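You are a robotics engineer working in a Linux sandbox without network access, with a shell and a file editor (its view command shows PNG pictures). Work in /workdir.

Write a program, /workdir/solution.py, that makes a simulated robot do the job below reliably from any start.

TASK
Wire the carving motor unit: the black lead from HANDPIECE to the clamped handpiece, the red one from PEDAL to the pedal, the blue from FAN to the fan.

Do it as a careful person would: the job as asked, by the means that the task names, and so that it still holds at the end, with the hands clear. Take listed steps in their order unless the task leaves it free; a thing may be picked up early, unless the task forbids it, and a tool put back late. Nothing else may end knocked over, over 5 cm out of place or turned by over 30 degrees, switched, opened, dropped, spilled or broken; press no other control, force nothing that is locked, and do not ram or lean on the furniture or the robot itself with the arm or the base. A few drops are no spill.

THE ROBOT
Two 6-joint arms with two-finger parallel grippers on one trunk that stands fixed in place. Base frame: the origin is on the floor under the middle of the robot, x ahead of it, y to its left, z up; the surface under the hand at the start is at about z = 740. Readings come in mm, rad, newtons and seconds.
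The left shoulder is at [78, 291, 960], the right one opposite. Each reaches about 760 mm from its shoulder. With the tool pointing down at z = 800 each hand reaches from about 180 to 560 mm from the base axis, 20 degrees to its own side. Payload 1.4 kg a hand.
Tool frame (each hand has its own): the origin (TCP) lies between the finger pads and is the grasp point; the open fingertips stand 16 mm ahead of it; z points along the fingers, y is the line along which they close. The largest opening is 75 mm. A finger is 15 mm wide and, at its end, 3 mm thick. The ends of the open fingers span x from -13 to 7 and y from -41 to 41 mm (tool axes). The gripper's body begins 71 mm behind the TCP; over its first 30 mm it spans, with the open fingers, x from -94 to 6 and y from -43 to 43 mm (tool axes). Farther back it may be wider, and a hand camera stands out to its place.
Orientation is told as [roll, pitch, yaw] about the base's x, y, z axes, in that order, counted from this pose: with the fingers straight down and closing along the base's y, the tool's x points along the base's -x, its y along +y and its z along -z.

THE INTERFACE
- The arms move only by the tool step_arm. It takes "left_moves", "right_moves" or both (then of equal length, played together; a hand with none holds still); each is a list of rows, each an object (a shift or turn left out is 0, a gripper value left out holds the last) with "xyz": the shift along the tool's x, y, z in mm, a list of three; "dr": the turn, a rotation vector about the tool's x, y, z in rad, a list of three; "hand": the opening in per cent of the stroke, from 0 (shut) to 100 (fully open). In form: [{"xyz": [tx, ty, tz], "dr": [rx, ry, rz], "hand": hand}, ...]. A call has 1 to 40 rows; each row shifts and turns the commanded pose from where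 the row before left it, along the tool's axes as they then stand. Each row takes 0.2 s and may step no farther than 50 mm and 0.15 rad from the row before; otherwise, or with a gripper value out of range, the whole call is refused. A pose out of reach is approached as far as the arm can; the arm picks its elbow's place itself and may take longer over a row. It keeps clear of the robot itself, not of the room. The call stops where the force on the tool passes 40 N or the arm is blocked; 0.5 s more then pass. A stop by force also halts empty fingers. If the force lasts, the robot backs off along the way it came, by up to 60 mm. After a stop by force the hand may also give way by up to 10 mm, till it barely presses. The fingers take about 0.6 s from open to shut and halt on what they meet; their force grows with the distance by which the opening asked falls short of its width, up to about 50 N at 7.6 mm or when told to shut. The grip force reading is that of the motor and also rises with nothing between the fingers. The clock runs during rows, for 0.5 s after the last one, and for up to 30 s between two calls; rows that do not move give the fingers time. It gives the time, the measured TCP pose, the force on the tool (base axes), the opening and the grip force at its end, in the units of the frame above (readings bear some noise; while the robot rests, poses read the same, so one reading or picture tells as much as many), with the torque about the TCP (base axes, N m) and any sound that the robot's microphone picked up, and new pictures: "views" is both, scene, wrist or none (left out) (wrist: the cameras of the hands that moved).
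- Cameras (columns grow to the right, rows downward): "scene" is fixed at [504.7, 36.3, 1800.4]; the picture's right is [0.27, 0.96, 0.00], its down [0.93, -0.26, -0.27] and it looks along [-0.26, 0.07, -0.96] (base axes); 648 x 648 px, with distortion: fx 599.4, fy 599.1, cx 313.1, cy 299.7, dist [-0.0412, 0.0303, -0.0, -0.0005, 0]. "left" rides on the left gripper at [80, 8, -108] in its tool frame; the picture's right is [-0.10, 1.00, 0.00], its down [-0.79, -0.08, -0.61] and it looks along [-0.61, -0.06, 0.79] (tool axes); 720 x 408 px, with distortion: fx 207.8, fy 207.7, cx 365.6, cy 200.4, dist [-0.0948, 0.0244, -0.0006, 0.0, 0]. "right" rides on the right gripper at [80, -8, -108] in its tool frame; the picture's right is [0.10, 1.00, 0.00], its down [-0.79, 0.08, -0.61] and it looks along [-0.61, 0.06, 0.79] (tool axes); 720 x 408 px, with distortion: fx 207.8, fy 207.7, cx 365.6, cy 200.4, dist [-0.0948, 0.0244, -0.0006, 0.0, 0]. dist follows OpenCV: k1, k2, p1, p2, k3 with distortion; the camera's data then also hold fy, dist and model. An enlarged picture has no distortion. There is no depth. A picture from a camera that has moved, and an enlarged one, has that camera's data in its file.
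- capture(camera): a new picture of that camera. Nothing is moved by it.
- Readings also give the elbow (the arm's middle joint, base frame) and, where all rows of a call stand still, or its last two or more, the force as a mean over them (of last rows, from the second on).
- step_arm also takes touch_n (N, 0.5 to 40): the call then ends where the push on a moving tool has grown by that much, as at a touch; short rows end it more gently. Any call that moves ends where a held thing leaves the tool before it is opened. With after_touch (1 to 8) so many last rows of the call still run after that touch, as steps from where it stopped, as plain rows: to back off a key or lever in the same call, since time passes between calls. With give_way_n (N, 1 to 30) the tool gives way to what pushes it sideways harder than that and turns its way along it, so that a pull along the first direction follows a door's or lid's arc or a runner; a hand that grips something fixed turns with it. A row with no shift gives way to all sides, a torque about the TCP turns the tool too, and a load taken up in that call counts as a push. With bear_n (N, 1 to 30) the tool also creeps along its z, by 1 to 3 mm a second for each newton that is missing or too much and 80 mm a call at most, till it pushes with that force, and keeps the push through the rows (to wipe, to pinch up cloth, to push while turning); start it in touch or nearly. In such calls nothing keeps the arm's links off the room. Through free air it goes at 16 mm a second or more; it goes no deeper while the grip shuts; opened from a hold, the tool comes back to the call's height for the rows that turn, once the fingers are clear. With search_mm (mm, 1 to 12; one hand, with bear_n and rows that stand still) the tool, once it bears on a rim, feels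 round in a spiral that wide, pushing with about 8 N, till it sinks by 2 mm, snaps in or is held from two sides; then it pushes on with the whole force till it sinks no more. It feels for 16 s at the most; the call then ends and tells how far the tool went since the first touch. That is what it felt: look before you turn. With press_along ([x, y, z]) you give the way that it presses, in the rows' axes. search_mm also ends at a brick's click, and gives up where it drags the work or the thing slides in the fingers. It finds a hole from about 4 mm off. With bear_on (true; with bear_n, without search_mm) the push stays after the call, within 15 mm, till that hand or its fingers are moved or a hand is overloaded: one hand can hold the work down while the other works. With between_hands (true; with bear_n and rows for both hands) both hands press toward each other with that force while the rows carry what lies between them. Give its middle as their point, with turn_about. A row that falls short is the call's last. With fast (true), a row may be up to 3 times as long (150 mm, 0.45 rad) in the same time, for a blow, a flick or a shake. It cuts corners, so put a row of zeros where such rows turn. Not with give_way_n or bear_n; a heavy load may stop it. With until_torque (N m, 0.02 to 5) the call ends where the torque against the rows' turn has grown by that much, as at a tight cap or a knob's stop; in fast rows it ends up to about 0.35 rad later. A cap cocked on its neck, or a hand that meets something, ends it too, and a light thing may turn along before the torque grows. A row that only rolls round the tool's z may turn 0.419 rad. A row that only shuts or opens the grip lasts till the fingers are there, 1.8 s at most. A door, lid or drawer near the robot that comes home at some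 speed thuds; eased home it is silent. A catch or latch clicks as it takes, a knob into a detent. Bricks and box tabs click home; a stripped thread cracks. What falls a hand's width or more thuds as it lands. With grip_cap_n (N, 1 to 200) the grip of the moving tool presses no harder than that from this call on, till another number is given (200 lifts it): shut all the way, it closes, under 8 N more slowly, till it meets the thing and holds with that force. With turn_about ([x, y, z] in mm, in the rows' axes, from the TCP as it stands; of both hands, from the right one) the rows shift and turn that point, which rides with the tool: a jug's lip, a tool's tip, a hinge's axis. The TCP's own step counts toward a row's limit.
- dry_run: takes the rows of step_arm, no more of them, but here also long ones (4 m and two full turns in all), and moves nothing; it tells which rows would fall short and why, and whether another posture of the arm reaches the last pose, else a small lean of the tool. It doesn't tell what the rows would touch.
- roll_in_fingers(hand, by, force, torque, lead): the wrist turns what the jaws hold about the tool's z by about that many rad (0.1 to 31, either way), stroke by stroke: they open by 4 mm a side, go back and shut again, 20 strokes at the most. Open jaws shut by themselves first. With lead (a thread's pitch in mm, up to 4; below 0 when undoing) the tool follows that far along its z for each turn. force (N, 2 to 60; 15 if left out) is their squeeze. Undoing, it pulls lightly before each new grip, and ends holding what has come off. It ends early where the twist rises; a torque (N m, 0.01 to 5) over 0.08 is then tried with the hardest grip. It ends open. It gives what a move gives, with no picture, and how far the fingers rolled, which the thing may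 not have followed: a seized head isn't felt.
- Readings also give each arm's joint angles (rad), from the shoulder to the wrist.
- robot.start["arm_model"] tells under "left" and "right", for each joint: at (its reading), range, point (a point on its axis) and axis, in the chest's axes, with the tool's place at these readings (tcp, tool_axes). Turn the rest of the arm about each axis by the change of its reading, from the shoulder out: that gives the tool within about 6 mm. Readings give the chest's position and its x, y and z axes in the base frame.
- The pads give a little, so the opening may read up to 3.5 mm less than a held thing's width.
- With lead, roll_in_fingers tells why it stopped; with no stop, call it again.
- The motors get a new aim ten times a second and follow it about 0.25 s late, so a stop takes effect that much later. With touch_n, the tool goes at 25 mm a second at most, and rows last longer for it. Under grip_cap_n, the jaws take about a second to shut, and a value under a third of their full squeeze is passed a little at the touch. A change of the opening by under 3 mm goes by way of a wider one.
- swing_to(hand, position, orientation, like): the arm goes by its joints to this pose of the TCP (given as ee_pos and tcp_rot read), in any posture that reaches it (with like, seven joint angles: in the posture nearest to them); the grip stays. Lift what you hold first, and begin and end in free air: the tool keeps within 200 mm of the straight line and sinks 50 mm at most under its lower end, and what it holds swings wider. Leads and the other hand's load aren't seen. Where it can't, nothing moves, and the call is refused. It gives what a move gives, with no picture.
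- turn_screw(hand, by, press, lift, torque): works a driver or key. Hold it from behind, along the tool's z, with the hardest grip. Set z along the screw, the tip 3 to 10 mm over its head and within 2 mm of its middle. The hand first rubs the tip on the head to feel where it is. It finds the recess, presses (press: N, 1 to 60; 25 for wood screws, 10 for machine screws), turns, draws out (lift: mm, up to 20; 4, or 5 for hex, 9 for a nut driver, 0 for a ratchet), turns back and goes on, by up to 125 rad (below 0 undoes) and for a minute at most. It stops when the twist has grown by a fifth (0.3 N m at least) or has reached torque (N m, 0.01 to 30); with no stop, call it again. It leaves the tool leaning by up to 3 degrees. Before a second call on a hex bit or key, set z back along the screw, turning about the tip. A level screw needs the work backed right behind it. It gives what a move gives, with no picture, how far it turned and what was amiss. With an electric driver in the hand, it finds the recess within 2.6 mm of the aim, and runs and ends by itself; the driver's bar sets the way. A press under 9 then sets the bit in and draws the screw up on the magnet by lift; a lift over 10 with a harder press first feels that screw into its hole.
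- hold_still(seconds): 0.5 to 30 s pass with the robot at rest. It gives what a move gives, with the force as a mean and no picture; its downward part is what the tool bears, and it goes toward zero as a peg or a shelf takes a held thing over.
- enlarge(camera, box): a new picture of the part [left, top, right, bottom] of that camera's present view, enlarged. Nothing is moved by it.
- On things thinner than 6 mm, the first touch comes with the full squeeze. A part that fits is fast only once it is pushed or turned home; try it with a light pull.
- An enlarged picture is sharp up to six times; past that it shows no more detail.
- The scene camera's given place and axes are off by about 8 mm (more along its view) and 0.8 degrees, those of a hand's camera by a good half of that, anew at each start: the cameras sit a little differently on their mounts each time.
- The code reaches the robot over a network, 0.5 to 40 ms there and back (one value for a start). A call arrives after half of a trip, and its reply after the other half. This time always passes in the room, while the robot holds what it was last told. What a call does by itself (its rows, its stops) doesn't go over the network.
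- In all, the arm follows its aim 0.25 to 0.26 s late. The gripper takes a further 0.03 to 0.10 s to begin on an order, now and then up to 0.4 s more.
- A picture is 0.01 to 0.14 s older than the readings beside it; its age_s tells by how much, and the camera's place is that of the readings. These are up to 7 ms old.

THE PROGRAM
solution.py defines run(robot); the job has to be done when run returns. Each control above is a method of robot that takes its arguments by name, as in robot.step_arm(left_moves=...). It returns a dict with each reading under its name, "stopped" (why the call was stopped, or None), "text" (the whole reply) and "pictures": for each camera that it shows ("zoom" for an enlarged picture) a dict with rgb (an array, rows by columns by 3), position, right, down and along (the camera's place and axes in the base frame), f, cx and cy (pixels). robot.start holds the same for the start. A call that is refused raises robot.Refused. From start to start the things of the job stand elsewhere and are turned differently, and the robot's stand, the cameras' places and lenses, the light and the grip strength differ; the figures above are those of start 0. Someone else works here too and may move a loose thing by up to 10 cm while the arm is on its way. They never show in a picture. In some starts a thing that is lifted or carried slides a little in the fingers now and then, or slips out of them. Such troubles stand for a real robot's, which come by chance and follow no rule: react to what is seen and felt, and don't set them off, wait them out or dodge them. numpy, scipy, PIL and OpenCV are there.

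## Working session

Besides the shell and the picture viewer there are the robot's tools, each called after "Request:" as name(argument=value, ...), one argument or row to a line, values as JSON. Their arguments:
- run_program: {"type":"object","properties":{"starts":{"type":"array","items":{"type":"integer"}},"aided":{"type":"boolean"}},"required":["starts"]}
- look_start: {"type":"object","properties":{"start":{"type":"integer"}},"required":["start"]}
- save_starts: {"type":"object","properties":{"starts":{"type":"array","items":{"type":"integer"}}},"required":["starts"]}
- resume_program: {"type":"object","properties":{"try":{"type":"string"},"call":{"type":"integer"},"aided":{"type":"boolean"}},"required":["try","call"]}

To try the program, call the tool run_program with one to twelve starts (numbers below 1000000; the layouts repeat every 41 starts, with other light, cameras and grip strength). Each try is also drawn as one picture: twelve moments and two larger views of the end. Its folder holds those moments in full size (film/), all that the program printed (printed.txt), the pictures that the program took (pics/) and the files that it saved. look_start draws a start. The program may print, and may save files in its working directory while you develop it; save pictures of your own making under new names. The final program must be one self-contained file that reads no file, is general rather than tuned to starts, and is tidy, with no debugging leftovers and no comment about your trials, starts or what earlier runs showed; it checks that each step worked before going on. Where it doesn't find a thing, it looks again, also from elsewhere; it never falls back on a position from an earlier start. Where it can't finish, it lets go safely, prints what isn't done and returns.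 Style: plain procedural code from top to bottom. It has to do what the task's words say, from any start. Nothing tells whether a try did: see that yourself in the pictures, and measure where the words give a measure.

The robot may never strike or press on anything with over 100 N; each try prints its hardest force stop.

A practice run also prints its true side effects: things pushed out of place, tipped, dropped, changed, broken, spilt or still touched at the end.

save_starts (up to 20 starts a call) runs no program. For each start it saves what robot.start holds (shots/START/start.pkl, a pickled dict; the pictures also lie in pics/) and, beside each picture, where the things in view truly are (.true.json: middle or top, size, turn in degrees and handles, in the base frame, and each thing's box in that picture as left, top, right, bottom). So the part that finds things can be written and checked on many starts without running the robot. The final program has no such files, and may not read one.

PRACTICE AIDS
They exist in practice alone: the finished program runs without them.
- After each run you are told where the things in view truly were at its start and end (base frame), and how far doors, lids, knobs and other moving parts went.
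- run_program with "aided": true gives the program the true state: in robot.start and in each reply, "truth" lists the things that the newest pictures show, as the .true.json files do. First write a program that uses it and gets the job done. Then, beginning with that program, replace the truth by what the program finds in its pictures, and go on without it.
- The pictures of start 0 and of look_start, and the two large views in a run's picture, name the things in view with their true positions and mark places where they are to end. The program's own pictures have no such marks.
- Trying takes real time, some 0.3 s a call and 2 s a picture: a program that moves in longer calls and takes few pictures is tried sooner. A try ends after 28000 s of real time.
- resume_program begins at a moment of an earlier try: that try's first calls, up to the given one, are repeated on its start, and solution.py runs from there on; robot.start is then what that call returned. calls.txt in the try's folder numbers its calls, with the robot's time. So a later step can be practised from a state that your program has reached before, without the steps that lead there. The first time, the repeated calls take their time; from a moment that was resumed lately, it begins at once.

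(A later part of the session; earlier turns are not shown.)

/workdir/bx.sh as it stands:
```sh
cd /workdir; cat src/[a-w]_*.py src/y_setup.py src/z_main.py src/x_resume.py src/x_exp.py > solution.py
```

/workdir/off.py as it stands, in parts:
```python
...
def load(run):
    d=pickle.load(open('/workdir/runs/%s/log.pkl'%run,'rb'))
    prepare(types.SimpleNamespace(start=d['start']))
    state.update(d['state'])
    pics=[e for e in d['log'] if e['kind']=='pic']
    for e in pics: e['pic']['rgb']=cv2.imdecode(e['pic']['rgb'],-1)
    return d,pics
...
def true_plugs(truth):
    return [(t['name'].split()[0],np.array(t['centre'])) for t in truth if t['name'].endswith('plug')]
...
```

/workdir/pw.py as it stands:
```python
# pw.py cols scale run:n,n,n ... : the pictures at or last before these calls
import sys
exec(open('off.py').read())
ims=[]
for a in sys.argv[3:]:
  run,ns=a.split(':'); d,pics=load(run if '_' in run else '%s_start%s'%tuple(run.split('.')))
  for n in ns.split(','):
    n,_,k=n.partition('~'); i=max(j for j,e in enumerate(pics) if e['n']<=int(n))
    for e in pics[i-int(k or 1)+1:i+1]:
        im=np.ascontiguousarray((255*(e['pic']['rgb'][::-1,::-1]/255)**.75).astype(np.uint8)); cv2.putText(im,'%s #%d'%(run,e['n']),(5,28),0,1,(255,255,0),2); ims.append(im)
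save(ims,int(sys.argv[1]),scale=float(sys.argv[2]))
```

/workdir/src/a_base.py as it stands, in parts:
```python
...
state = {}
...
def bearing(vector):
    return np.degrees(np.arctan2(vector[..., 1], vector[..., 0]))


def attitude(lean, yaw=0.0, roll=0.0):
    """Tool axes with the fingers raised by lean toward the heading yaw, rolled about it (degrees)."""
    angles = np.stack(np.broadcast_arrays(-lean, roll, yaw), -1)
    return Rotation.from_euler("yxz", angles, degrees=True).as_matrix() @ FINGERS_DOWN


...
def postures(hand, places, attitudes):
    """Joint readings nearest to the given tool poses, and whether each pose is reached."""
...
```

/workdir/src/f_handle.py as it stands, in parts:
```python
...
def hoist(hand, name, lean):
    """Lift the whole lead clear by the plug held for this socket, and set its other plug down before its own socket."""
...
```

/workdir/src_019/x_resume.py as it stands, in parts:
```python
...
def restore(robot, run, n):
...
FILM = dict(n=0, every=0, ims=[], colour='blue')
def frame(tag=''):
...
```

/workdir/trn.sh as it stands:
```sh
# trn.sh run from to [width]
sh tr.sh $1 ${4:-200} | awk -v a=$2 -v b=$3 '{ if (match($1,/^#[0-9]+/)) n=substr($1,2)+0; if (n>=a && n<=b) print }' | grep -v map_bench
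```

Request:
run_program(
  starts=[88,56,57,99,101,42,45,87,49,51,53,55],
  aided=true,
)

```text
start 88: the program ran to its end; ended at 1241 s after 623 calls; force stops 0; side effects: none; picture: runs/025_start88/film.png
truly, at the start (base frame, mm): red lead middle [390.0, -148.0, 743.0]; red plug middle [363.0, 81.0, 747.0], turned 113.0 degrees; red plug middle [417.0, -376.0, 747.0], turned 129.0 degrees; blue lead middle [345.0, 69.0, 743.0]; blue plug middle [290.0, 292.0, 747.0], turned 70.0 degrees; blue plug middle [413.0, -150.0, 748.0], turned -69.0 degrees; black lead middle [291.0, -137.0, 743.0]; black plug middle [298.0, 92.0, 747.0], turned 91.0 degrees; black plug middle [283.0, -367.0, 747.0], turned 35.0 degrees; gold ball burr middle [325.0, 445.0, 770.0], turned -90.0 degrees; blue taper burr middle [325.0, 485.0, 771.0], turned -90.0 degrees; collet spindle middle [325.0, 525.0, 789.0], turned -90.0 degrees; burr block middle [325.0, 485.0, 750.0], turned -90.0 degrees; ribbed lock ring middle [170.0, 450.0, 755.0], turned -90.0 degrees; nose tip middle [200.0, 525.0, 745.0], turned -90.0 degrees; dust fan middle [529.0, 220.0, 837.0], turned -90.0 degrees
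truly, at the end (base frame, mm): red lead middle [336.0, -254.0, 757.0]; red plug middle [444.0, -118.0, 780.0], turned -44.0 degrees; red plug middle [434.0, -389.0, 762.0], turned -168.0 degrees; blue lead middle [333.0, 120.0, 763.0]; blue plug middle [459.0, 185.0, 772.0], turned 19.0 degrees; blue plug middle [444.0, 39.0, 779.0], turned 1.0 degrees; black lead middle [316.0, -140.0, 757.0]; black plug middle [444.0, -39.0, 780.0], turned -1.0 degrees; black plug middle [410.0, -250.0, 785.0], turned -170.0 degrees; gold ball burr middle [325.0, 445.0, 770.0], turned -90.0 degrees; blue taper burr middle [325.0, 485.0, 771.0], turned -90.0 degrees; collet spindle middle [325.0, 525.0, 789.0], turned -90.0 degrees; burr block middle [325.0, 485.0, 750.0], turned -90.0 degrees; speed pedal middle [517.0, -389.0, 765.0], turned -90.0 degrees; dust fan middle [529.0, 220.0, 837.0], turned -90.0 degrees; clamped handpiece middle [505.0, -250.0, 772.0], turned -90.0 degrees
t=1242 maps 19 presses [1, 1, 1, 7, 4, 1]
real 1850 s, cpu 46 s, pics 113

start 56: the program ran to its end; ended at 661 s after 361 calls; force stops 0; side effects: none; picture: runs/025_start56/film.png
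truly, at the start (base frame, mm): red lead middle [380.0, -37.0, 743.0]; red plug middle [432.0, 186.0, 747.0], turned 20.0 degrees; red plug middle [348.0, -265.0, 747.0], turned -44.0 degrees; blue lead middle [376.0, 247.0, 744.0]; blue plug middle [348.0, 474.0, 747.0], turned -41.0 degrees; blue plug middle [411.0, 21.0, 748.0], turned -83.0 degrees; black lead middle [351.0, 47.0, 743.0]; black plug middle [422.0, 263.0, 747.0], turned -135.0 degrees; black plug middle [289.0, -172.0, 747.0], turned -86.0 degrees; carving motor unit middle [521.0, 110.0, 800.0], turned -90.0 degrees; clamped handpiece middle [505.0, -100.0, 772.0], turned -90.0 degrees; dust fan middle [529.0, 370.0, 837.0], turned -90.0 degrees; speed pedal middle [517.0, -240.0, 765.0], turned -90.0 degrees
truly, at the end (base frame, mm): red lead middle [336.0, -105.0, 756.0]; red plug middle [444.0, 32.0, 780.0], turned 48.0 degrees; red plug middle [434.0, -241.0, 762.0], turned -158.0 degrees; blue lead middle [333.0, 274.0, 763.0]; blue plug middle [459.0, 335.0, 772.0], turned 0.0 degrees; blue plug middle [443.0, 188.0, 779.0], turned -3.0 degrees; black lead middle [325.0, 29.0, 763.0]; black plug middle [443.0, 111.0, 780.0], turned -121.0 degrees; black plug middle [410.0, -99.0, 785.0], turned 130.0 degrees; gold ball burr middle [325.0, 595.0, 770.0], turned -85.0 degrees; dust fan middle [529.0, 370.0, 837.0], turned -90.0 degrees; blue taper burr middle [325.0, 635.0, 771.0], turned -90.0 degrees; ribbed lock ring middle [170.0, 600.0, 755.0], turned -90.0 degrees; pierced panel middle [360.0, -650.0, 794.0], turned 0.0 degrees; burr block middle [325.0, 635.0, 750.0], turned -90.0 degrees; lantern post middle [243.0, -700.0, 810.0], turned 0.0 degrees
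t=661 maps 9 presses [1, 1, 1, 2, 1, 1]
real 983 s, cpu 35 s, pics 71

start 57: the program ran to its end; ended at 1025 s after 490 calls; force stops 0; side effects: none; picture: runs/025_start57/film.png
truly, at the start (base frame, mm): red lead middle [430.0, 25.0, 743.0]; red plug middle [477.0, 249.0, 747.0], turned 86.0 degrees; red plug middle [383.0, -200.0, 747.0], turned 80.0 degrees; blue lead middle [423.0, 214.0, 744.0]; blue plug middle [398.0, 442.0, 747.0], turned 82.0 degrees; blue plug middle [473.0, -9.0, 748.0], turned -71.0 degrees; black lead middle [439.0, 132.0, 743.0]; black plug middle [469.0, 359.0, 747.0], turned -80.0 degrees; black plug middle [429.0, -96.0, 747.0], turned -82.0 degrees; ribbed lock ring middle [220.0, 650.0, 755.0], turned -90.0 degrees; lantern post middle [293.0, -650.0, 810.0], turned 0.0 degrees; lantern post middle [247.0, -650.0, 810.0], turned 0.0 degrees; pierced panel middle [410.0, -600.0, 794.0], turned 0.0 degrees; gold ball burr middle [375.0, 645.0, 770.0], turned -90.0 degrees; pierced panel middle [410.0, -630.0, 794.0], turned 0.0 degrees; pierced panel middle [410.0, -660.0, 794.0], turned 0.0 degrees
truly, at the end (base frame, mm): red lead middle [388.0, -49.0, 755.0]; red plug middle [493.0, 82.0, 781.0], turned 158.0 degrees; red plug middle [484.0, -191.0, 763.0], turned 166.0 degrees; blue lead middle [382.0, 320.0, 761.0]; blue plug middle [508.0, 385.0, 771.0], turned 8.0 degrees; blue plug middle [493.0, 238.0, 778.0], turned 1.0 degrees; black lead middle [378.0, 85.0, 764.0]; black plug middle [493.0, 161.0, 780.0], turned -109.0 degrees; black plug middle [460.0, -49.0, 785.0], turned -179.0 degrees; lantern post middle [247.0, -650.0, 810.0], turned 0.0 degrees; lantern post middle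 [293.0, -650.0, 810.0], turned 0.0 degrees; pierced panel middle [410.0, -600.0, 794.0], turned 0.0 degrees; pierced panel middle [410.0, -630.0, 794.0], turned 0.0 degrees; gold ball burr middle [373.0, 645.0, 770.0], turned -88.0 degrees; ribbed lock ring middle [220.0, 650.0, 755.0], turned -90.0 degrees; pierced panel middle [410.0, -660.0, 794.0], turned 0.0 degrees
t=1025 maps 16 presses [1, 1, 1, 5, 1, 1]
real 1356 s, cpu 53 s, pics 100

start 99: the program ran to its end; ended at 737 s after 407 calls; force stops 0; side effects: mm blue lead a on the floor; mm blue lead b on the floor; picture: runs/025_start99/film.png
truly, at the start (base frame, mm): red lead middle [327.0, -102.0, 743.0]; red plug middle [376.0, 122.0, 747.0], turned 85.0 degrees; red plug middle [272.0, -325.0, 747.0], turned 77.0 degrees; blue lead middle [301.0, 219.0, 743.0]; blue plug middle [333.0, 447.0, 747.0], turned 77.0 degrees; blue plug middle [266.0, -8.0, 747.0], turned -124.0 degrees; black lead middle [323.0, -31.0, 744.0]; black plug middle [279.0, 195.0, 748.0], turned -79.0 degrees; black plug middle [358.0, -258.0, 747.0], turned -60.0 degrees; carving motor unit middle [471.0, 110.0, 800.0], turned -90.0 degrees; clamped handpiece middle [455.0, -100.0, 772.0], turned -90.0 degrees; dust fan middle [479.0, 370.0, 837.0], turned -90.0 degrees; speed pedal middle [467.0, -240.0, 765.0], turned -90.0 degrees
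truly, at the end (base frame, mm): red lead middle [285.0, -106.0, 757.0]; red plug middle [393.0, 32.0, 779.0], turned -90.0 degrees; red plug middle [384.0, -241.0, 763.0], turned -168.0 degrees; blue lead middle [117.0, 563.0, 145.0]; blue plug middle [97.0, 486.0, 23.0], turned -151.0 degrees; blue plug middle [126.0, 631.0, 25.0], turned -38.0 degrees; black lead middle [269.0, -2.0, 758.0]; black plug middle [393.0, 110.0, 779.0], turned -13.0 degrees; black plug middle [360.0, -100.0, 785.0], turned 134.0 degrees; dust fan middle [479.0, 370.0, 837.0], turned -90.0 degrees; gold ball burr middle [275.0, 595.0, 770.0], turned -90.0 degrees; pierced panel middle [310.0, -650.0, 794.0], turned 0.0 degrees; blue taper burr middle [275.0, 635.0, 771.0], turned -90.0 degrees; burr block middle [275.0, 635.0, 750.0], turned -90.0 degrees; pierced panel middle [310.0, -680.0, 794.0], turned 0.0 degrees; collet spindle middle [275.0, 675.0, 789.0], turned -90.0 degrees
Not done: no plug is in the socket FAN
Not done: no plug is in the socket fan
t=737 maps 25 presses [1, 1, 1, 3, 0, 0]
real 1021 s, cpu 49 s, pics 102

start 101: the program ran to its end; ended at 721 s after 398 calls; force stops 0; side effects: none; picture: runs/025_start101/film.png
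truly, at the start (base frame, mm): red lead middle [354.0, 11.0, 744.0]; red plug middle [322.0, 239.0, 747.0], turned -83.0 degrees; red plug middle [372.0, -219.0, 747.0], turned 53.0 degrees; blue lead middle [346.0, 125.0, 743.0]; blue plug middle [387.0, 351.0, 747.0], turned 99.0 degrees; blue plug middle [304.0, -101.0, 747.0], turned -138.0 degrees; black lead middle [275.0, -5.0, 743.0]; black plug middle [290.0, 224.0, 747.0], turned 90.0 degrees; black plug middle [259.0, -234.0, 747.0], turned 59.0 degrees; carving motor unit middle [471.0, 110.0, 800.0], turned -90.0 degrees; clamped handpiece middle [455.0, -100.0, 772.0], turned -90.0 degrees; dust fan middle [479.0, 370.0, 837.0], turned -90.0 degrees; speed pedal middle [467.0, -240.0, 765.0], turned -90.0 degrees
truly, at the end (base frame, mm): red lead middle [286.0, -106.0, 758.0]; red plug middle [394.0, 32.0, 780.0], turned -90.0 degrees; red plug middle [385.0, -240.0, 763.0], turned -168.0 degrees; blue lead middle [282.0, 268.0, 762.0]; blue plug middle [409.0, 335.0, 771.0], turned 0.0 degrees; blue plug middle [393.0, 188.0, 778.0], turned -9.0 degrees; black lead middle [265.0, 5.0, 758.0]; black plug middle [393.0, 110.0, 779.0], turned -5.0 degrees; black plug middle [360.0, -100.0, 785.0], turned 66.0 degrees; dust fan middle [479.0, 370.0, 837.0], turned -90.0 degrees; gold ball burr middle [275.0, 595.0, 770.0], turned -90.0 degrees; pierced panel middle [310.0, -650.0, 794.0], turned 0.0 degrees; burr block middle [275.0, 635.0, 750.0], turned -90.0 degrees; pierced panel middle [310.0, -680.0, 794.0], turned 0.0 degrees; ribbed lock ring middle [120.0, 600.0, 755.0], turned -90.0 degrees; speed pedal middle [468.0, -240.0, 765.0], turned -90.0 degrees
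t=721 maps 10 presses [2, 1, 1, 2, 1, 1]
real 1001 s, cpu 38 s, pics 76

start 42: the program ran to its end; ended at 733 s after 408 calls; force stops 0; side effects: none; picture: runs/025_start42/film.png
truly, at the start (base frame, mm): red lead middle [409.0, -129.0, 743.0]; red plug middle [429.0, 100.0, 747.0], turned -1.0 degrees; red plug middle [389.0, -358.0, 747.0], turned 16.0 degrees; blue lead middle [359.0, -16.0, 744.0]; blue plug middle [348.0, 211.0, 747.0], turned -39.0 degrees; blue plug middle [361.0, -246.0, 747.0], turned -105.0 degrees; black lead middle [355.0, 42.0, 743.0]; black plug middle [414.0, 264.0, 747.0], turned -90.0 degrees; black plug middle [296.0, -180.0, 747.0], turned -77.0 degrees; gold ball burr middle [325.0, 445.0, 770.0], turned -90.0 degrees; blue taper burr middle [325.0, 485.0, 771.0], turned -90.0 degrees; collet spindle middle [325.0, 525.0, 789.0], turned -90.0 degrees; burr block middle [325.0, 485.0, 750.0], turned -90.0 degrees; ribbed lock ring middle [170.0, 450.0, 755.0], turned -90.0 degrees; nose tip middle [200.0, 525.0, 745.0], turned -90.0 degrees; clamped handpiece middle [505.0, -250.0, 772.0], turned -90.0 degrees
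truly, at the end (base frame, mm): red lead middle [335.0, -254.0, 759.0]; red plug middle [443.0, -118.0, 779.0], turned -90.0 degrees; red plug middle [435.0, -390.0, 763.0], turned -148.0 degrees; blue lead middle [334.0, 119.0, 764.0]; blue plug middle [458.0, 185.0, 772.0], turned 11.0 degrees; blue plug middle [444.0, 38.0, 779.0], turned -7.0 degrees; black lead middle [325.0, -126.0, 762.0]; black plug middle [444.0, -40.0, 780.0], turned 47.0 degrees; black plug middle [410.0, -250.0, 785.0], turned 91.0 degrees; gold ball burr middle [325.0, 445.0, 770.0], turned -90.0 degrees; blue taper burr middle [325.0, 485.0, 771.0], turned -90.0 degrees; collet spindle middle [325.0, 525.0, 789.0], turned -90.0 degrees; burr block middle [325.0, 485.0, 750.0], turned -90.0 degrees; speed pedal middle [518.0, -390.0, 765.0], turned -90.0 degrees; dust fan middle [529.0, 220.0, 837.0], turned -90.0 degrees; carving tool leaflet middle [518.0, 630.0, 873.0], turned -90.0 degrees
t=733 maps 9 presses [1, 1, 1, 2, 4, 1]
real 1033 s, cpu 35 s, pics 72

start 45: the program ran to its end; ended at 713 s after 392 calls; force stops 0; side effects: none; picture: runs/025_start45/film.png
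truly, at the start (base frame, mm): red lead middle [384.0, -159.0, 743.0]; red plug middle [386.0, 71.0, 747.0], turned 4.0 degrees; red plug middle [382.0, -388.0, 747.0], turned 21.0 degrees; blue lead middle [463.0, 63.0, 743.0]; blue plug middle [455.0, 293.0, 747.0], turned 105.0 degrees; blue plug middle [471.0, -167.0, 747.0], turned 120.0 degrees; black lead middle [343.0, 42.0, 743.0]; black plug middle [334.0, 272.0, 747.0], turned 95.0 degrees; black plug middle [351.0, -187.0, 747.0], turned 39.0 degrees; clamped handpiece middle [555.0, -250.0, 772.0], turned -90.0 degrees; carving motor unit middle [572.0, -40.0, 800.0], turned -90.0 degrees; dust fan middle [579.0, 220.0, 837.0], turned -90.0 degrees; speed pedal middle [567.0, -390.0, 765.0], turned -90.0 degrees
truly, at the end (base frame, mm): red lead middle [384.0, -257.0, 757.0]; red plug middle [493.0, -118.0, 779.0], turned -89.0 degrees; red plug middle [484.0, -389.0, 763.0], turned 144.0 degrees; blue lead middle [382.0, 119.0, 763.0]; blue plug middle [508.0, 185.0, 772.0], turned 2.0 degrees; blue plug middle [494.0, 38.0, 780.0], turned 3.0 degrees; black lead middle [366.0, -146.0, 758.0]; black plug middle [493.0, -40.0, 779.0], turned -24.0 degrees; black plug middle [460.0, -250.0, 785.0], turned 87.0 degrees; gold ball burr middle [375.0, 445.0, 770.0], turned -90.0 degrees; ribbed lock ring middle [220.0, 450.0, 755.0], turned -90.0 degrees; blue taper burr middle [375.0, 485.0, 771.0], turned -90.0 degrees; collet spindle middle [375.0, 525.0, 789.0], turned -90.0 degrees; nose tip middle [250.0, 525.0, 745.0], turned -90.0 degrees; burr block middle [375.0, 485.0, 750.0], turned -90.0 degrees; drive coupling middle [150.0, 530.0, 750.0], turned -90.0 degrees
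t=713 maps 9 presses [2, 1, 1, 2, 1, 1]
real 1000 s, cpu 34 s, pics 74

start 87: the program ran to its end; ended at 653 s after 349 calls; force stops 0; side effects: none; picture: runs/025_start87/film.png
truly, at the start (base frame, mm): red lead middle [378.0, -210.0, 743.0]; red plug middle [297.0, -6.0, 751.0], turned 168.0 degrees; red plug middle [398.0, -437.0, 747.0], turned 16.0 degrees; blue lead middle [340.0, 104.0, 743.0]; blue plug middle [310.0, 332.0, 747.0], turned 152.0 degrees; blue plug middle [360.0, -126.0, 748.0], turned -89.0 degrees; black lead middle [287.0, -55.0, 743.0]; black plug middle [279.0, 175.0, 747.0], turned -160.0 degrees; black plug middle [295.0, -284.0, 747.0], turned 75.0 degrees; clamped handpiece middle [504.0, -200.0, 772.0], turned -90.0 degrees; speed pedal middle [516.0, -340.0, 765.0], turned -90.0 degrees; carving motor unit middle [521.0, 10.0, 800.0], turned -90.0 degrees; dust fan middle [529.0, 270.0, 837.0], turned -90.0 degrees
truly, at the end (base frame, mm): red lead middle [336.0, -205.0, 757.0]; red plug middle [444.0, -68.0, 780.0], turned -32.0 degrees; red plug middle [434.0, -340.0, 763.0], turned 180.0 degrees; blue lead middle [332.0, 169.0, 763.0]; blue plug middle [459.0, 235.0, 772.0], turned -20.0 degrees; blue plug middle [443.0, 88.0, 779.0], turned -14.0 degrees; black lead middle [316.0, -87.0, 757.0]; black plug middle [443.0, 10.0, 779.0], turned 5.0 degrees; black plug middle [410.0, -200.0, 785.0], turned 110.0 degrees; gold ball burr middle [325.0, 495.0, 770.0], turned -90.0 degrees; blue taper burr middle [325.0, 535.0, 771.0], turned -90.0 degrees; collet spindle middle [325.0, 575.0, 789.0], turned -90.0 degrees; burr block middle [325.0, 535.0, 750.0], turned -90.0 degrees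; ribbed lock ring middle [170.0, 500.0, 755.0], turned -90.0 degrees; dust fan middle [529.0, 270.0, 837.0], turned -90.0 degrees; speed pedal middle [517.0, -340.0, 765.0], turned -90.0 degrees
t=653 maps 9 presses [1, 1, 1, 2, 1, 1]
real 908 s, cpu 31 s, pics 69

start 49: the program ran to its end; ended at 562 s after 327 calls; force stops 0; side effects: none; picture: runs/025_start49/film.png
truly, at the start (base frame, mm): red lead middle [387.0, -61.0, 745.0]; red plug middle [411.0, 158.0, 749.0], turned 2.0 degrees; red plug middle [356.0, -282.0, 747.0], turned -168.0 degrees; blue lead middle [393.0, 71.0, 743.0]; blue plug middle [428.0, 294.0, 747.0], turned -102.0 degrees; blue plug middle [384.0, -151.0, 747.0], turned 116.0 degrees; black lead middle [413.0, -43.0, 743.0]; black plug middle [378.0, 181.0, 748.0], turned -77.0 degrees; black plug middle [421.0, -272.0, 747.0], turned 58.0 degrees; gold ball burr middle [325.0, 495.0, 770.0], turned -90.0 degrees; blue taper burr middle [325.0, 535.0, 771.0], turned -90.0 degrees; collet spindle middle [325.0, 575.0, 789.0], turned -90.0 degrees; burr block middle [325.0, 535.0, 750.0], turned -90.0 degrees; ribbed lock ring middle [170.0, 500.0, 755.0], turned -90.0 degrees; nose tip middle [200.0, 575.0, 745.0], turned -90.0 degrees; clamped handpiece middle [505.0, -200.0, 772.0], turned -90.0 degrees
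truly, at the end (base frame, mm): red lead middle [334.0, -208.0, 761.0]; red plug middle [443.0, -68.0, 779.0], turned -89.0 degrees; red plug middle [434.0, -340.0, 762.0], turned -179.0 degrees; blue lead middle [332.0, 174.0, 763.0]; blue plug middle [457.0, 235.0, 771.0], turned -41.0 degrees; blue plug middle [443.0, 90.0, 780.0], turned -75.0 degrees; black lead middle [320.0, -106.0, 759.0]; black plug middle [443.0, 10.0, 779.0], turned -37.0 degrees; black plug middle [410.0, -200.0, 785.0], turned 142.0 degrees; gold ball burr middle [325.0, 495.0, 770.0], turned -90.0 degrees; blue taper burr middle [325.0, 535.0, 771.0], turned -90.0 degrees; ribbed lock ring middle [170.0, 500.0, 755.0], turned -90.0 degrees; collet spindle middle [325.0, 575.0, 789.0], turned -90.0 degrees; burr block middle [325.0, 535.0, 750.0], turned -90.0 degrees; nose tip middle [200.0, 575.0, 745.0], turned -90.0 degrees; dust fan middle [529.0, 270.0, 837.0], turned -90.0 degrees
t=562 maps 9 presses [1, 1, 1, 1, 1, 1]
real 797 s, cpu 31 s, pics 68

start 51: the program ran to its end; ended at 546 s after 316 calls; force stops 0; side effects: none; picture: runs/025_start51/film.png
truly, at the start (base frame, mm): red lead middle [459.0, -196.0, 743.0]; red plug middle [435.0, 31.0, 747.0], turned 45.0 degrees; red plug middle [477.0, -424.0, 747.0], turned -98.0 degrees; blue lead middle [495.0, 26.0, 743.0]; blue plug middle [493.0, 256.0, 747.0], turned 93.0 degrees; blue plug middle [497.0, -204.0, 747.0], turned -172.0 degrees; black lead middle [429.0, -48.0, 744.0]; black plug middle [391.0, 178.0, 747.0], turned -47.0 degrees; black plug middle [507.0, -262.0, 748.0], turned -62.0 degrees; ribbed lock ring middle [270.0, 450.0, 755.0], turned -90.0 degrees; gold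 ball burr middle [425.0, 445.0, 770.0], turned -90.0 degrees; blue taper burr middle [425.0, 485.0, 771.0], turned -90.0 degrees; collet spindle middle [425.0, 525.0, 789.0], turned -90.0 degrees; nose tip middle [300.0, 525.0, 745.0], turned -90.0 degrees; burr block middle [425.0, 485.0, 750.0], turned -90.0 degrees; drive coupling middle [200.0, 530.0, 750.0], turned -90.0 degrees
truly, at the end (base frame, mm): red lead middle [435.0, -259.0, 757.0]; red plug middle [543.0, -118.0, 779.0], turned -89.0 degrees; red plug middle [534.0, -390.0, 763.0], turned -167.0 degrees; blue lead middle [432.0, 119.0, 762.0]; blue plug middle [558.0, 185.0, 771.0], turned -21.0 degrees; blue plug middle [544.0, 38.0, 780.0], turned -1.0 degrees; black lead middle [415.0, -145.0, 757.0]; black plug middle [543.0, -40.0, 779.0], turned -17.0 degrees; black plug middle [510.0, -250.0, 785.0], turned 164.0 degrees; ribbed lock ring middle [270.0, 450.0, 755.0], turned -90.0 degrees; gold ball burr middle [425.0, 445.0, 770.0], turned -90.0 degrees; nose tip middle [300.0, 525.0, 745.0], turned -90.0 degrees; blue taper burr middle [425.0, 485.0, 771.0], turned -90.0 degrees; collet spindle middle [425.0, 525.0, 789.0], turned -90.0 degrees; burr block middle [425.0, 485.0, 750.0], turned -90.0 degrees; speed pedal middle [617.0, -390.0, 765.0], turned -90.0 degrees
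t=546 maps 8 presses [1, 1, 1, 1, 1, 1]
real 742 s, cpu 30 s, pics 66

start 53: the program ran to its end; ended at 674 s after 364 calls; force stops 0; side effects: none; picture: runs/025_start53/film.png
truly, at the start (base frame, mm): red lead middle [477.0, -36.0, 743.0]; red plug middle [509.0, 192.0, 747.0], turned 60.0 degrees; red plug middle [440.0, -263.0, 747.0], turned -3.0 degrees; blue lead middle [481.0, 251.0, 743.0]; blue plug middle [531.0, 475.0, 747.0], turned 85.0 degrees; blue plug middle [419.0, 29.0, 748.0], turned -107.0 degrees; black lead middle [437.0, 74.0, 743.0]; black plug middle [418.0, 302.0, 747.0], turned -43.0 degrees; black plug middle [469.0, -153.0, 748.0], turned -76.0 degrees; carving motor unit middle [621.0, 160.0, 800.0], turned -90.0 degrees; clamped handpiece middle [605.0, -50.0, 772.0], turned -90.0 degrees; speed pedal middle [617.0, -190.0, 765.0], turned -90.0 degrees
truly, at the end (base frame, mm): red lead middle [436.0, -54.0, 754.0]; red plug middle [544.0, 82.0, 780.0], turned 18.0 degrees; red plug middle [534.0, -191.0, 762.0], turned 175.0 degrees; blue lead middle [432.0, 321.0, 764.0]; blue plug middle [559.0, 385.0, 772.0], turned -97.0 degrees; blue plug middle [543.0, 238.0, 780.0], turned -11.0 degrees; black lead middle [428.0, 87.0, 760.0]; black plug middle [543.0, 160.0, 780.0], turned 21.0 degrees; black plug middle [511.0, -50.0, 785.0], turned 138.0 degrees; lantern post middle [297.0, -650.0, 810.0], turned 0.0 degrees; lantern post middle [343.0, -650.0, 810.0], turned 0.0 degrees; pierced panel middle [460.0, -600.0, 794.0], turned 0.0 degrees; ribbed lock ring middle [270.0, 650.0, 755.0], turned -90.0 degrees; pierced panel middle [460.0, -630.0, 794.0], turned 0.0 degrees; gold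 ball burr middle [425.0, 645.0, 770.0], turned -90.0 degrees; pierced panel middle [460.0, -660.0, 794.0], turned 0.0 degrees
t=674 maps 9 presses [1, 1, 1, 2, 1, 1]
real 936 s, cpu 36 s, pics 73

start 55: the program ran to its end; ended at 664 s after 361 calls; force stops 0; side effects: none; picture: runs/025_start55/film.png
truly, at the start (base frame, mm): red lead middle [484.0, 82.0, 743.0]; red plug middle [434.0, 307.0, 747.0], turned 90.0 degrees; red plug middle [512.0, -145.0, 747.0], turned 81.0 degrees; blue lead middle [430.0, 212.0, 744.0]; blue plug middle [380.0, 436.0, 747.0], turned -31.0 degrees; blue plug middle [479.0, -12.0, 747.0], turned -106.0 degrees; black lead middle [405.0, 230.0, 743.0]; black plug middle [418.0, 458.0, 747.0], turned -102.0 degrees; black plug middle [392.0, 1.0, 747.0], turned 30.0 degrees; lantern post middle [297.0, -650.0, 810.0], turned 0.0 degrees; lantern post middle [343.0, -650.0, 810.0], turned 0.0 degrees; pierced panel middle [460.0, -600.0, 794.0], turned 0.0 degrees; pierced panel middle [460.0, -630.0, 794.0], turned 0.0 degrees; pierced panel middle [460.0, -660.0, 794.0], turned 0.0 degrees; post block middle [320.0, -695.0, 752.0], turned -90.0 degrees; lantern post middle [343.0, -740.0, 810.0], turned 0.0 degrees
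truly, at the end (base frame, mm): red lead middle [436.0, -58.0, 757.0]; red plug middle [543.0, 82.0, 779.0], turned -90.0 degrees; red plug middle [535.0, -190.0, 763.0], turned 171.0 degrees; blue lead middle [434.0, 328.0, 762.0]; blue plug middle [558.0, 385.0, 771.0], turned 2.0 degrees; blue plug middle [543.0, 238.0, 779.0], turned 6.0 degrees; black lead middle [423.0, 85.0, 763.0]; black plug middle [543.0, 160.0, 780.0], turned 105.0 degrees; black plug middle [505.0, -48.0, 784.0], turned 109.0 degrees; lantern post middle [297.0, -650.0, 810.0], turned 0.0 degrees; lantern post middle [343.0, -650.0, 810.0], turned 0.0 degrees; pierced panel middle [460.0, -600.0, 794.0], turned 0.0 degrees; ribbed lock ring middle [270.0, 650.0, 755.0], turned -90.0 degrees; pierced panel middle [460.0, -630.0, 794.0], turned 0.0 degrees; gold ball burr middle [425.0, 645.0, 770.0], turned -147.0 degrees; pierced panel middle [460.0, -660.0, 794.0], turned 0.0 degrees
t=664 maps 13 presses [1, 2, 1, 1, 1, 1]
real 866 s, cpu 39 s, pics 77
```

```bash
cd /workdir && python maps.py 3 0.8 025.99:1-6 025.55:1-12; grep -n "pop\|thud" runs/025*/trace.txt | cut -c1-110; for s in 56 45 87; do grep -A12 "hoist(.*pedal" runs/025_start$s/trace.txt | cut -c1-200; done
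```

```text
runs/025_start101/trace.txt:91:   #225 385.8 ['heard: pop']
runs/025_start42/trace.txt:72:   #190 336.3 ['heard: pop']
runs/025_start45/trace.txt:76:   #212 369.8 ['heard: pop']
runs/025_start53/trace.txt:84:   #193 340.4 ['heard: pop']
runs/025_start56/trace.txt:72:   #193 338.6 ['heard: pop']
runs/025_start57/trace.txt:72:   #184 332.4 ['heard: pop']
runs/025_start57/trace.txt:88:   #220 429.2 ['heard: pop']
runs/025_start57/trace.txt:106:   #262 532.1 ['heard: pop']
runs/025_start57/trace.txt:122:   #298 626.4 ['heard: pop']
runs/025_start87/trace.txt:60:   #181 316.5 ['heard: pop']
runs/025_start88/trace.txt:68:   #187 322.1 ['heard: pop']
runs/025_start88/trace.txt:84:   #224 419.3 ['heard: pop']
runs/025_start88/trace.txt:100:   #260 512.5 ['heard: pop']
runs/025_start88/trace.txt:116:   #296 605.7 ['heard: pop']
runs/025_start88/trace.txt:132:   #332 697.8 ['heard: pop']
runs/025_start88/trace.txt:169:   #390 831.6 ['heard: pop']
runs/025_start99/trace.txt:42:   #123 200.3 ['heard: thud']
runs/025_start99/trace.txt:102:   #225 395.7 ['heard: pop']
runs/025_start99/trace.txt:118:   #262 492.4 ['heard: pop']
#159 t=287 hoist(right, pedal) -> None
      pose ([ 384.2 -200.5  951. ], att[-27.  -0.   0.]) tip z 193.6
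#163 t=291 sight_socket(right, pedal) -> [ 452.8 -239.2  763.7]
#166 t=301 line_up(right) -> 0.42
      true tip [-7.5  1.   0. ] 93 model [-5.3 -0.7 -0. ]
   #177 311.2 ['heard: snap', 'stopped in row 3 (right hand): the arm was blocked; the commanded pose is now the measured one']
#180 t=314 press_home(right) -> True
      path -1.7,-0,1 0.6,-1,2 2.9,-0,2 4.2,-1,1 5.0,-0,-1 4.7,0,-2 5.5,-0,-1 8.4,0,-0 12.1,0,0 14.1,1,-1* 14.0,-0,-1 13.3,-0,-1 13.7,-0,-1
#181 t=316 set_gap(right) -> 27.80
      pose ([ 424.3 -242.2  774.3], att[-29.   0.   0.]) tip z 16.9
#188 t=324 map_bench() -> {black:(),red:({colour:red,score:0.71,middle:[411.1 -88.2 747.5],yaw:-21.00}),blue:({colour:blue,score:0.80,middle:[335.1 337.8 747.5],yaw:87.00}, {colour:blue,score:0.77,mid
#188 t=324 next_socket() -> PEDAL
#192 t=336 set_gap(right) -> 13.90
--
#198 t=386 hoist(right, pedal) -> None
      pose ([ 383.3 -203.3  949.8], att[-27.  -0.  -0.]) tip z 192.4
#202 t=391 sight_socket(right, pedal) -> [ 452.1 -240.   763.2]
#204 t=397 line_up(right) -> 0.53
      true tip [-10.5  -1.   -1. ] 94 model [-5.7 -1.4  0.2]
   #216 408.5 ['heard: snap']
#219 t=412 press_home(right) -> True
      path -2.1,-1,1 1.8,-1,3 4.3,-2,2 4.5,-2,1 4.8,-2,-1 5.5,-2,-1 6.8,-2,0 8.9,0,1 13.2,0,3 15.9,0,1 19.7,0,2* 15.7,1,-0 14.9,1,-0 15.1,0,-1
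#220 t=414 set_gap(right) -> 27.80
      pose ([ 422.7 -240.   769.2], att[-33.   1.   1.]) tip z 11.9
#225 t=421 map_bench() -> {black:(),red:({colour:red,score:0.86,middle:[415.6 -61.2 747.5],yaw:-3.00}),blue:({colour:blue,score:0.78,middle:[ 374.6 -120.2  747.5],yaw:-76.50}, {colour:blue,score:0.77,
#225 t=421 next_socket() -> PEDAL
#225 t=421 plan_shift(PEDAL) -> ({hand:left,lean:45,ahead:6.50,roll:-12,flip:0,lift:2.50}, {colour:red,score:0.86,middle:[417.9 -16.2 747.5],yaw:12.00})
#178 t=316 hoist(right, pedal) -> None
      pose ([ 425.9 -353.2  948.1], att[-27.  -0.   0.]) tip z 190.7
#182 t=320 sight_socket(right, pedal) -> [ 494.8 -391.6  764.4]
#185 t=330 line_up(right) -> 1.06
      true tip [-9.5 -4.   2. ] 93 model [-4.7 -1.8  1.6]
   #196 340.4 ['heard: snap', 'stopped in row 3 (right hand): the arm was blocked; the commanded pose is now the measured one']
#199 t=344 press_home(right) -> True
      path -3.5,1,-1 -1.0,2,0 2.3,1,-0 4.9,1,1 5.4,0,0 5.8,3,-3 7.8,3,-2 10.8,4,-1 14.2,4,-0 15.2,4,-2* 14.7,3,-3 14.0,2,-3 14.8,3,-3
#200 t=345 set_gap(right) -> 27.90
      pose ([ 465.2 -389.6  773.7], att[-29.   0.   0.]) tip z 16.3
#207 t=354 map_bench() -> {black:(),red:({colour:red,score:0.85,middle:[ 444.6 -225.4  747.5],yaw:-4.50}),blue:({colour:blue,score:0.75,middle:[450.6 294.6 747.5],yaw:90.00}, {colour:blue,score:0.75,m
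#207 t=354 next_socket() -> PEDAL
#211 t=368 set_gap(right) -> 13.90
--
#217 t=418 hoist(right, pedal) -> None
      pose ([ 422.9 -353.9  949.2], att[-27.  -0.   0.]) tip z 191.8
#221 t=422 sight_socket(right, pedal) -> [ 494.9 -391.3  764.4]
#223 t=429 line_up(right) -> 1.18
      true tip [-11.5  -2.    1. ] 94 model [-6.9 -0.1  1.6]
   #234 439.5 ['heard: snap', 'stopped in row 3 (right hand): the arm was blocked; the commanded pose is now the measured one']
#237 t=443 press_home(right) -> True
      path -2.5,-0,2 0.1,-0,1 2.9,-0,1 4.7,1,1 5.0,2,-1 6.1,3,-2 7.0,3,-1 9.3,5,-0 13.8,6,0 16.1,4,-1* 15.8,3,-1 15.2,2,-1 15.6,3,-1
#238 t=444 set_gap(right) -> 27.90
      pose ([ 467.9 -389.7  773.1], att[-29.   0.   0.]) tip z 15.7
#245 t=453 map_bench() -> {black:(),red:({colour:red,score:0.81,middle:[ 435.5 -157.4  747.5],yaw:25.50}),blue:({colour:blue,score:0.76,middle:[451.5 292.6 747.5],yaw:90.00}, {colour:blue,score:0.73,m
#245 t=453 next_socket() -> PEDAL
#245 t=453 plan_shift(PEDAL) -> ({hand:right,lean:30,ahead:5.00,roll:0,flip:0,lift:4.00}, {colour:red,score:0.81,middle:[ 416.1 -116.7  747.5],yaw:40.50})
#147 t=266 hoist(right, pedal) -> None
      pose ([ 368.9 -302.7  950. ], att[-36.  -0.   0.]) tip z 192.9
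#151 t=270 sight_socket(right, pedal) -> [ 439.7 -340.   764.8]
#153 t=277 line_up(right) -> 0.57
      true tip [-9.5 -2.   1. ] 92 model [-7.  -1.7  0.8]
   #165 288.2 ['heard: snap', 'stopped in row 3 (right hand): the arm was blocked; the commanded pose is now the measured one']
#168 t=292 press_home(right) -> True
      path -1.6,-1,1 1.1,1,2 4.0,1,2 3.6,1,0 4.4,1,-2 5.8,2,-2 6.7,2,-2 7.1,2,-2 8.0,2,-1 11.3,3,-0 13.1,2,-2* 13.1,2,-2 12.2,2,-3 13.6,2,-2
#169 t=293 set_gap(right) -> 28.10
      pose ([ 414.1 -339.1  774.2], att[-38.   0.  -0.]) tip z 17.2
#176 t=301 map_bench() -> {black:(),red:({colour:red,score:0.77,middle:[ 398.5 -186.9  747.5],yaw:-15.00}),blue:({colour:blue,score:0.91,middle:[ 331.5 -235.9  747.5],yaw:-88.50}, {colour:blue,score:0
#176 t=301 next_socket() -> PEDAL
#180 t=314 set_gap(right) -> 14.10
--
#186 t=365 hoist(right, pedal) -> None
      pose ([ 368.3 -303.4  949.3], att[-36.   0.   0.]) tip z 192.2
#190 t=369 sight_socket(right, pedal) -> [ 439.4 -340.1  764.4]
#192 t=376 line_up(right) -> 0.73
      true tip [-9.5 -1.   0. ] 94 model [-5.3 -0.5  0.9]
   #203 385.5 ['heard: snap']
#206 t=389 press_home(right) -> True
      path -1.5,0,2 0.6,-0,2 2.8,-0,2 4.1,0,1 5.1,2,-1 5.0,2,-2 6.3,2,-1 8.6,2,0 12.5,2,1 18.5,2,2* 15.4,1,-1 14.2,0,-2 15.4,1,-1
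#207 t=390 set_gap(right) -> 28.10
      pose ([ 414.7 -340.1  771.7], att[-38.  -0.  -0.]) tip z 14.7
#212 t=397 map_bench() -> {black:(),red:({colour:red,score:0.91,middle:[ 402.4 -168.9  747.5],yaw:-6.00}),blue:({colour:blue,score:0.91,middle:[ 330.4 -235.9  747.5],yaw:-88.50}, {colour:blue,score:0.
#212 t=397 next_socket() -> PEDAL
#212 t=397 plan_shift(PEDAL) -> ({hand:left,lean:45,ahead:6.50,roll:-24,flip:0,lift:1.00}, {colour:red,score:0.91,middle:[ 407.1 -124.2  747.5],yaw:9.00})
```

View /workdir/tmp/m.png

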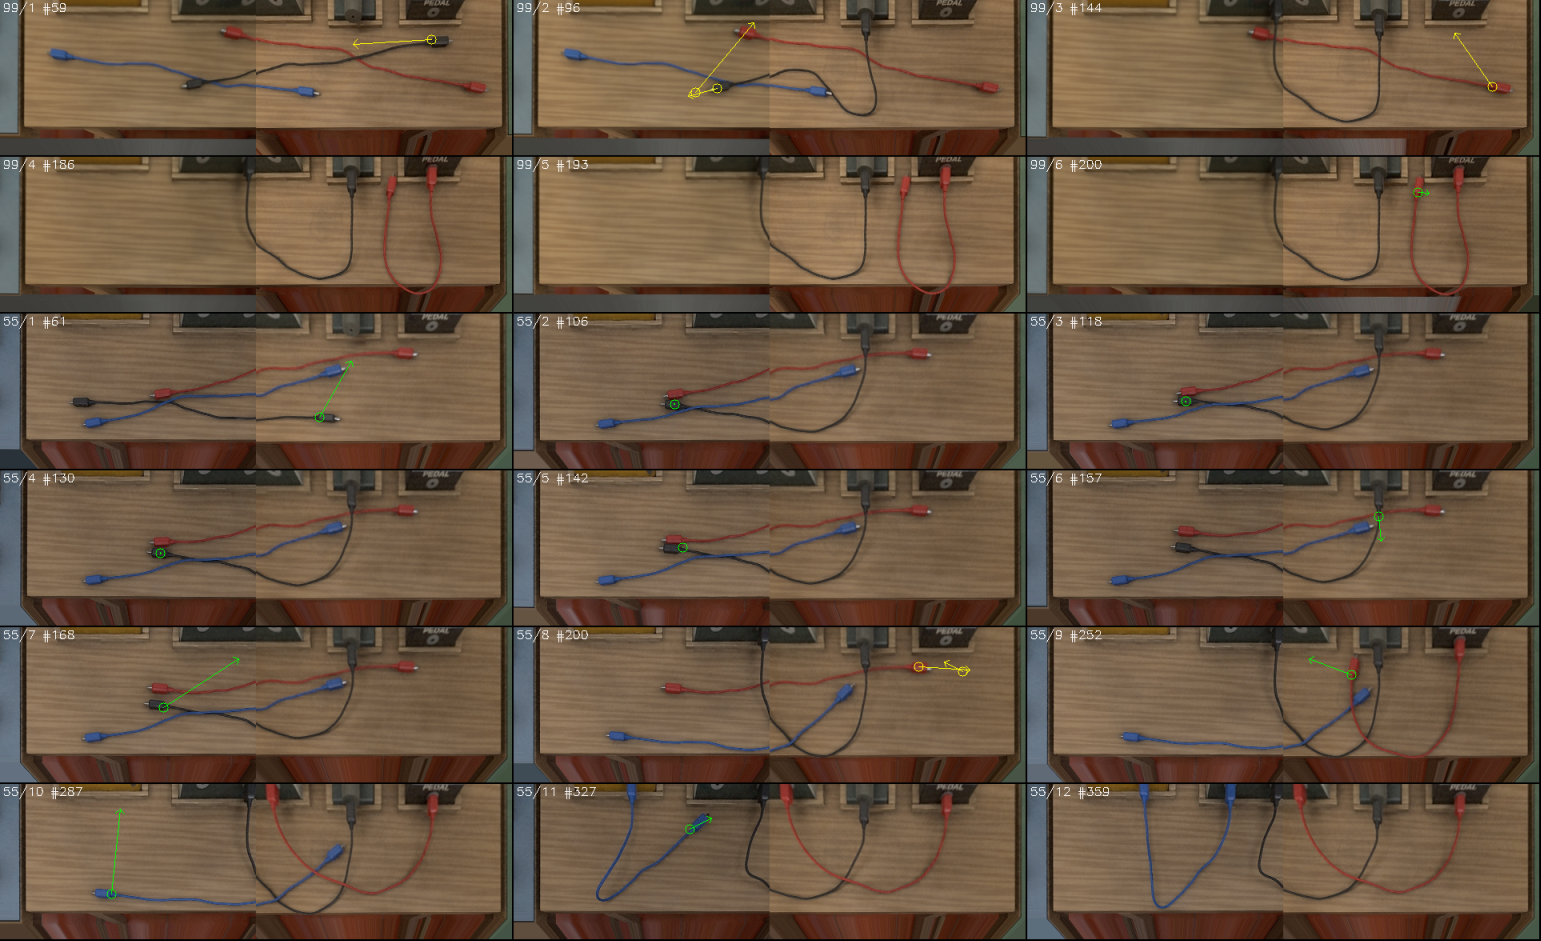

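```bash
cd /workdir && sh trn.sh 025_start99 96 128 170 | grep -v "true"; sh trn.sh 025_start55 106 168 150 | grep -v "true\|pose\|look_near\|next_s"; python - <<'E'
exec(open('/workdir/off.py').read())
d,pics=load('025_start55'); last=None
for e in pics:
    t=[c for n,c in true_plugs(e['truth']) if n=='black' and abs(c[1]+50)<10 and c[2]>775]
    if t and (last is None or (t[0]!=last).any()): print(e['n'],t[0],end='; '); last=t[0]
print()
d,pics=load('025_start56')
for e in d['log']:
    if e['kind']=='call' and 153<=e['n']<=160: r=e['reply']; print(e['n'],r['time'],r['right_ee_pos'],np.degrees(r['right_tcp_rot']).round(),r['right_contact_force'],r['stopped'])
E
python pw.py 4 0.53 025.99:126~4
```

```text
#96 t=149 next_socket() -> HANDPIECE
#96 t=149 plan_shift(HANDPIECE) -> ({right,lean:30,ahead:-4,roll:0,flip:0,lift:4}, {black,0.66,[250. 231.4],yaw:103.50})
#99 t=158 look_near(right) -> {black,0.88,[260. 175.1],yaw:103.50}
#101 t=162 straddle() -> [260. 175.1]
#102 t=164 set_gap(right) -> 14
 pose ([260.7 179.8 764.1], att[-30. -0. 103.]) tip z 6.7
#103 t=166 pick() -> ([12.2 0. 12.1], [-0.9 0. 0.5])
 grasp ['right', 30, -4.0, 0, 0, 4.0]
#106 t=171 set_gap(right) -> 27.80
 pose ([246.2 233.4 764.7], att[-30. 1. 104.]) tip z 7.2
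#108 t=173 look_near(right) -> {black,0.82,[246.5 231.9],yaw:105}
#110 t=176 look_near(right) -> {black,0.93,[248. 238.9],yaw:105}
#116 t=186 straddle() -> [250.3 231.5 752.6]
#117 t=188 set_gap(right) -> 13.90
 pose ([253.6 220.9 766.3], att[-44. -0. 105.]) tip z 9.9
#118 t=190 pick() -> ([ 1.6 0. 17.5], [-0.7 -0. 0.7])
 grasp ['right', 44, 15, 0, 0, 0]
#122 t=196 sight_socket(right, HANDPIECE) -> [401.3 110.8 782.4]
 #123 200.3 ['heard: thud']
#123 t=200 line_up(right) -> 0.93
#106 t=160 plan_shift(HANDPIECE) -> ({left,lean:30,ahead:5,roll:0,flip:0,lift:4}, {black,0.75,[491.4 305.7],yaw:54})
#111 t=173 straddle() -> [405.4 313. ]
#112 t=174 set_gap(left) -> 0
#113 t=176 set_gap(left) -> 28.10
#114 t=179 pick() -> None
 grasp ['left', 30, 5.0, 0, 0, 4.0]
#118 t=185 plan_shift(HANDPIECE) -> ({left,lean:15,ahead:3.50,roll:0,flip:0,lift:4}, {black,0.81,[478. 296.2],yaw:42})
#123 t=198 straddle() -> [412.4 315.5]
#124 t=200 set_gap(left) -> 0
#125 t=202 set_gap(left) -> 28.10
#126 t=204 pick() -> None
 grasp ['left', 15, 3.5, 0, 0, 4.0]
#130 t=211 plan_shift(HANDPIECE) -> ({left,lean:45,ahead:6.50,roll:0,flip:0,lift:4}, {black,0.85,[486.1 302.4],yaw:51})
#135 t=224 straddle() -> [419.4 314. ]
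#136 t=226 set_gap(left) -> 0
#137 t=228 set_gap(left) -> 28.10
#138 t=230 pick() -> None
 grasp ['left', 45, 6.5, 0, 0, 4.0]
#150 t=254 straddle() -> [427.6 310.9 759.4]
#151 t=255 set_gap(left) -> 0
#152 t=257 set_gap(left) -> 28.10
#153 t=259 pick() -> None
 grasp ['left', 44, 15, 0, 0, 0]
#161 t=278 set_gap(left) -> 14.10
#163 t=281 set_gap(left) -> 28.10
#164 t=283 unplug(handpiece) -> None
77 [493. -53. 784.]; 87 [494. -53. 789.]; 104 [509. -49. 783.]; 128 [509. -49. 784.]; 166 [505. -50. 784.]; 184 [505. -49. 784.]; 304 [505. -48. 784.]; 
153 237.9 [360.2, -252.8, 754.9] [ -3. -26. -82.] [0.6, -0.6, 3.9] None
154 239.6 [361.8, -254.6, 785.4] [ -3. -25. -82.] [-0.9, 0.7, -2.1] None
155 261.3 [402.1, -332.5, 1284.9] [  1. -82.  -3.] [-1.6, 1.6, -4.2] None
156 269.2 [455.6, -18.5, 1240.8] [ -4. -82.  23.] [-2.5, -3.8, -4.2] None
157 277.7 [455.7, -17.9, 1241.9] [ -4. -82.  22.] [-2.2, -3.6, -4.3] None
158 282.2 [451.9, -25.0, 1112.9] [ -0. -83.  19.] [-0.1, 0.9, 1.2] None
159 287.0 [382.4, -202.9, 944.9] [  1. -25.   0.] [-3.0, -0.4, -1.1] None
160 289.5 [386.6, -213.3, 800.6] [  1. -26.   0.] [0.1, 0.2, 1.8] None
```

View /workdir/tmp/m.png

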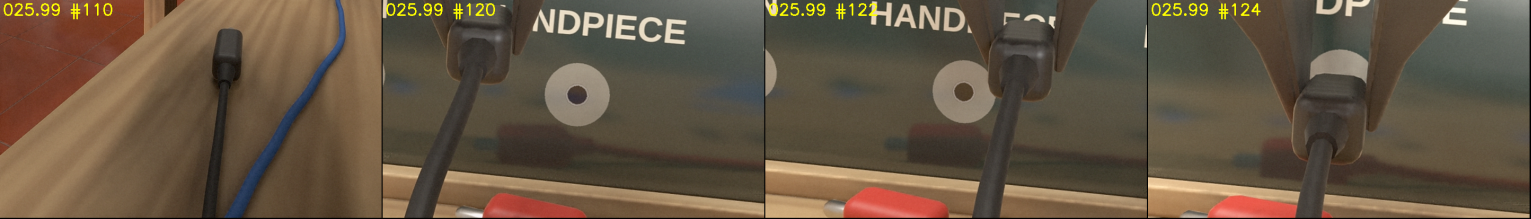

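```bash
cd /workdir && python - <<'E'
exec(open('/workdir/off.py').read())
d,pics=load('025_start55')
for e in d['log']:
    if e['kind']=='call' and 160<=e['n']<=163: r=e['reply']; print(e['n'],r['time'],r['left_ee_pos'],np.degrees(r['left_tcp_rot']).round(),r['left_contact_force'],r['left_finger_gap'],r['stopped'])
for h in (600,650,700):
  for x in (350,430,510):
    s=''
    for y in (-50,50,150,300):
        L=np.arange(70,131,10); p=np.array([x,y,740.+h]); 
        for k in (.5,1):
            ok=postures('left',[p]*len(L),attitude(L,k*bearing(p-state['model']['left']['point'][0])))[1]
            s+=(' y%d '%y if k<1 else '/')+''.join('.#'[int(o)] for o in ok)
    print(h,x,s)
E
cat > src/x_exp.py <<'E'
def run(robot):
    restore(robot, '025_start56', 154); hand = 'right'; FILM['colour'] = 'red'
    frame(); FILM['every'] = 11
    hoist(hand, 'pedal', 27)
E
sh bx.sh
```

```text
160 276.2 [498.5, -55.0, 798.3] [ -1. -37.   1.] [0.0, 0.2, 2.0] 28.1 None
161 277.5 [498.5, -54.6, 797.9] [ -1. -37.   1.] [-0.4, -0.3, 5.3] 14.1 None
162 279.6 [489.2, -58.2, 797.0] [ -8. -43.   8.] [18.1, -7.4, -10.2] 14.1 None
163 281.0 [451.3, -58.8, 801.1] [ -2. -38.   1.] [4.1, -3.5, -1.7] 28.1 None
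600 350  y-50 ..#####/.###### y50 .######/.###### y150 #######/####### y300 #######/#######
600 430  y-50 ..#####/..##### y50 .######/.###### y150 .######/.###### y300 .######/.######
600 510  y-50 ...####/...#### y50 ..#####/..##### y150 ..#####/..##### y300 .######/.######
650 350  y-50 ...####/..##### y50 ..#####/..##### y150 ..#####/..##### y300 .######/.######
650 430  y-50 ...####/...#### y50 ..#####/..##### y150 ..#####/..##### y300 ..#####/..#####
650 510  y-50 ....###/....### y50 ...####/...#### y150 ...####/...#### y300 ..#####/..#####
700 350  y-50 ....###/....### y50 ...####/...#### y150 ...####/...#### y300 ...####/...####
700 430  y-50 ....###/....### y50 ....###/...#### y150 ...####/...#### y300 ...####/...####
700 510  y-50 ......#/.....## y50 ....###/....### y150 ....###/....### y300 ....###/....###
```

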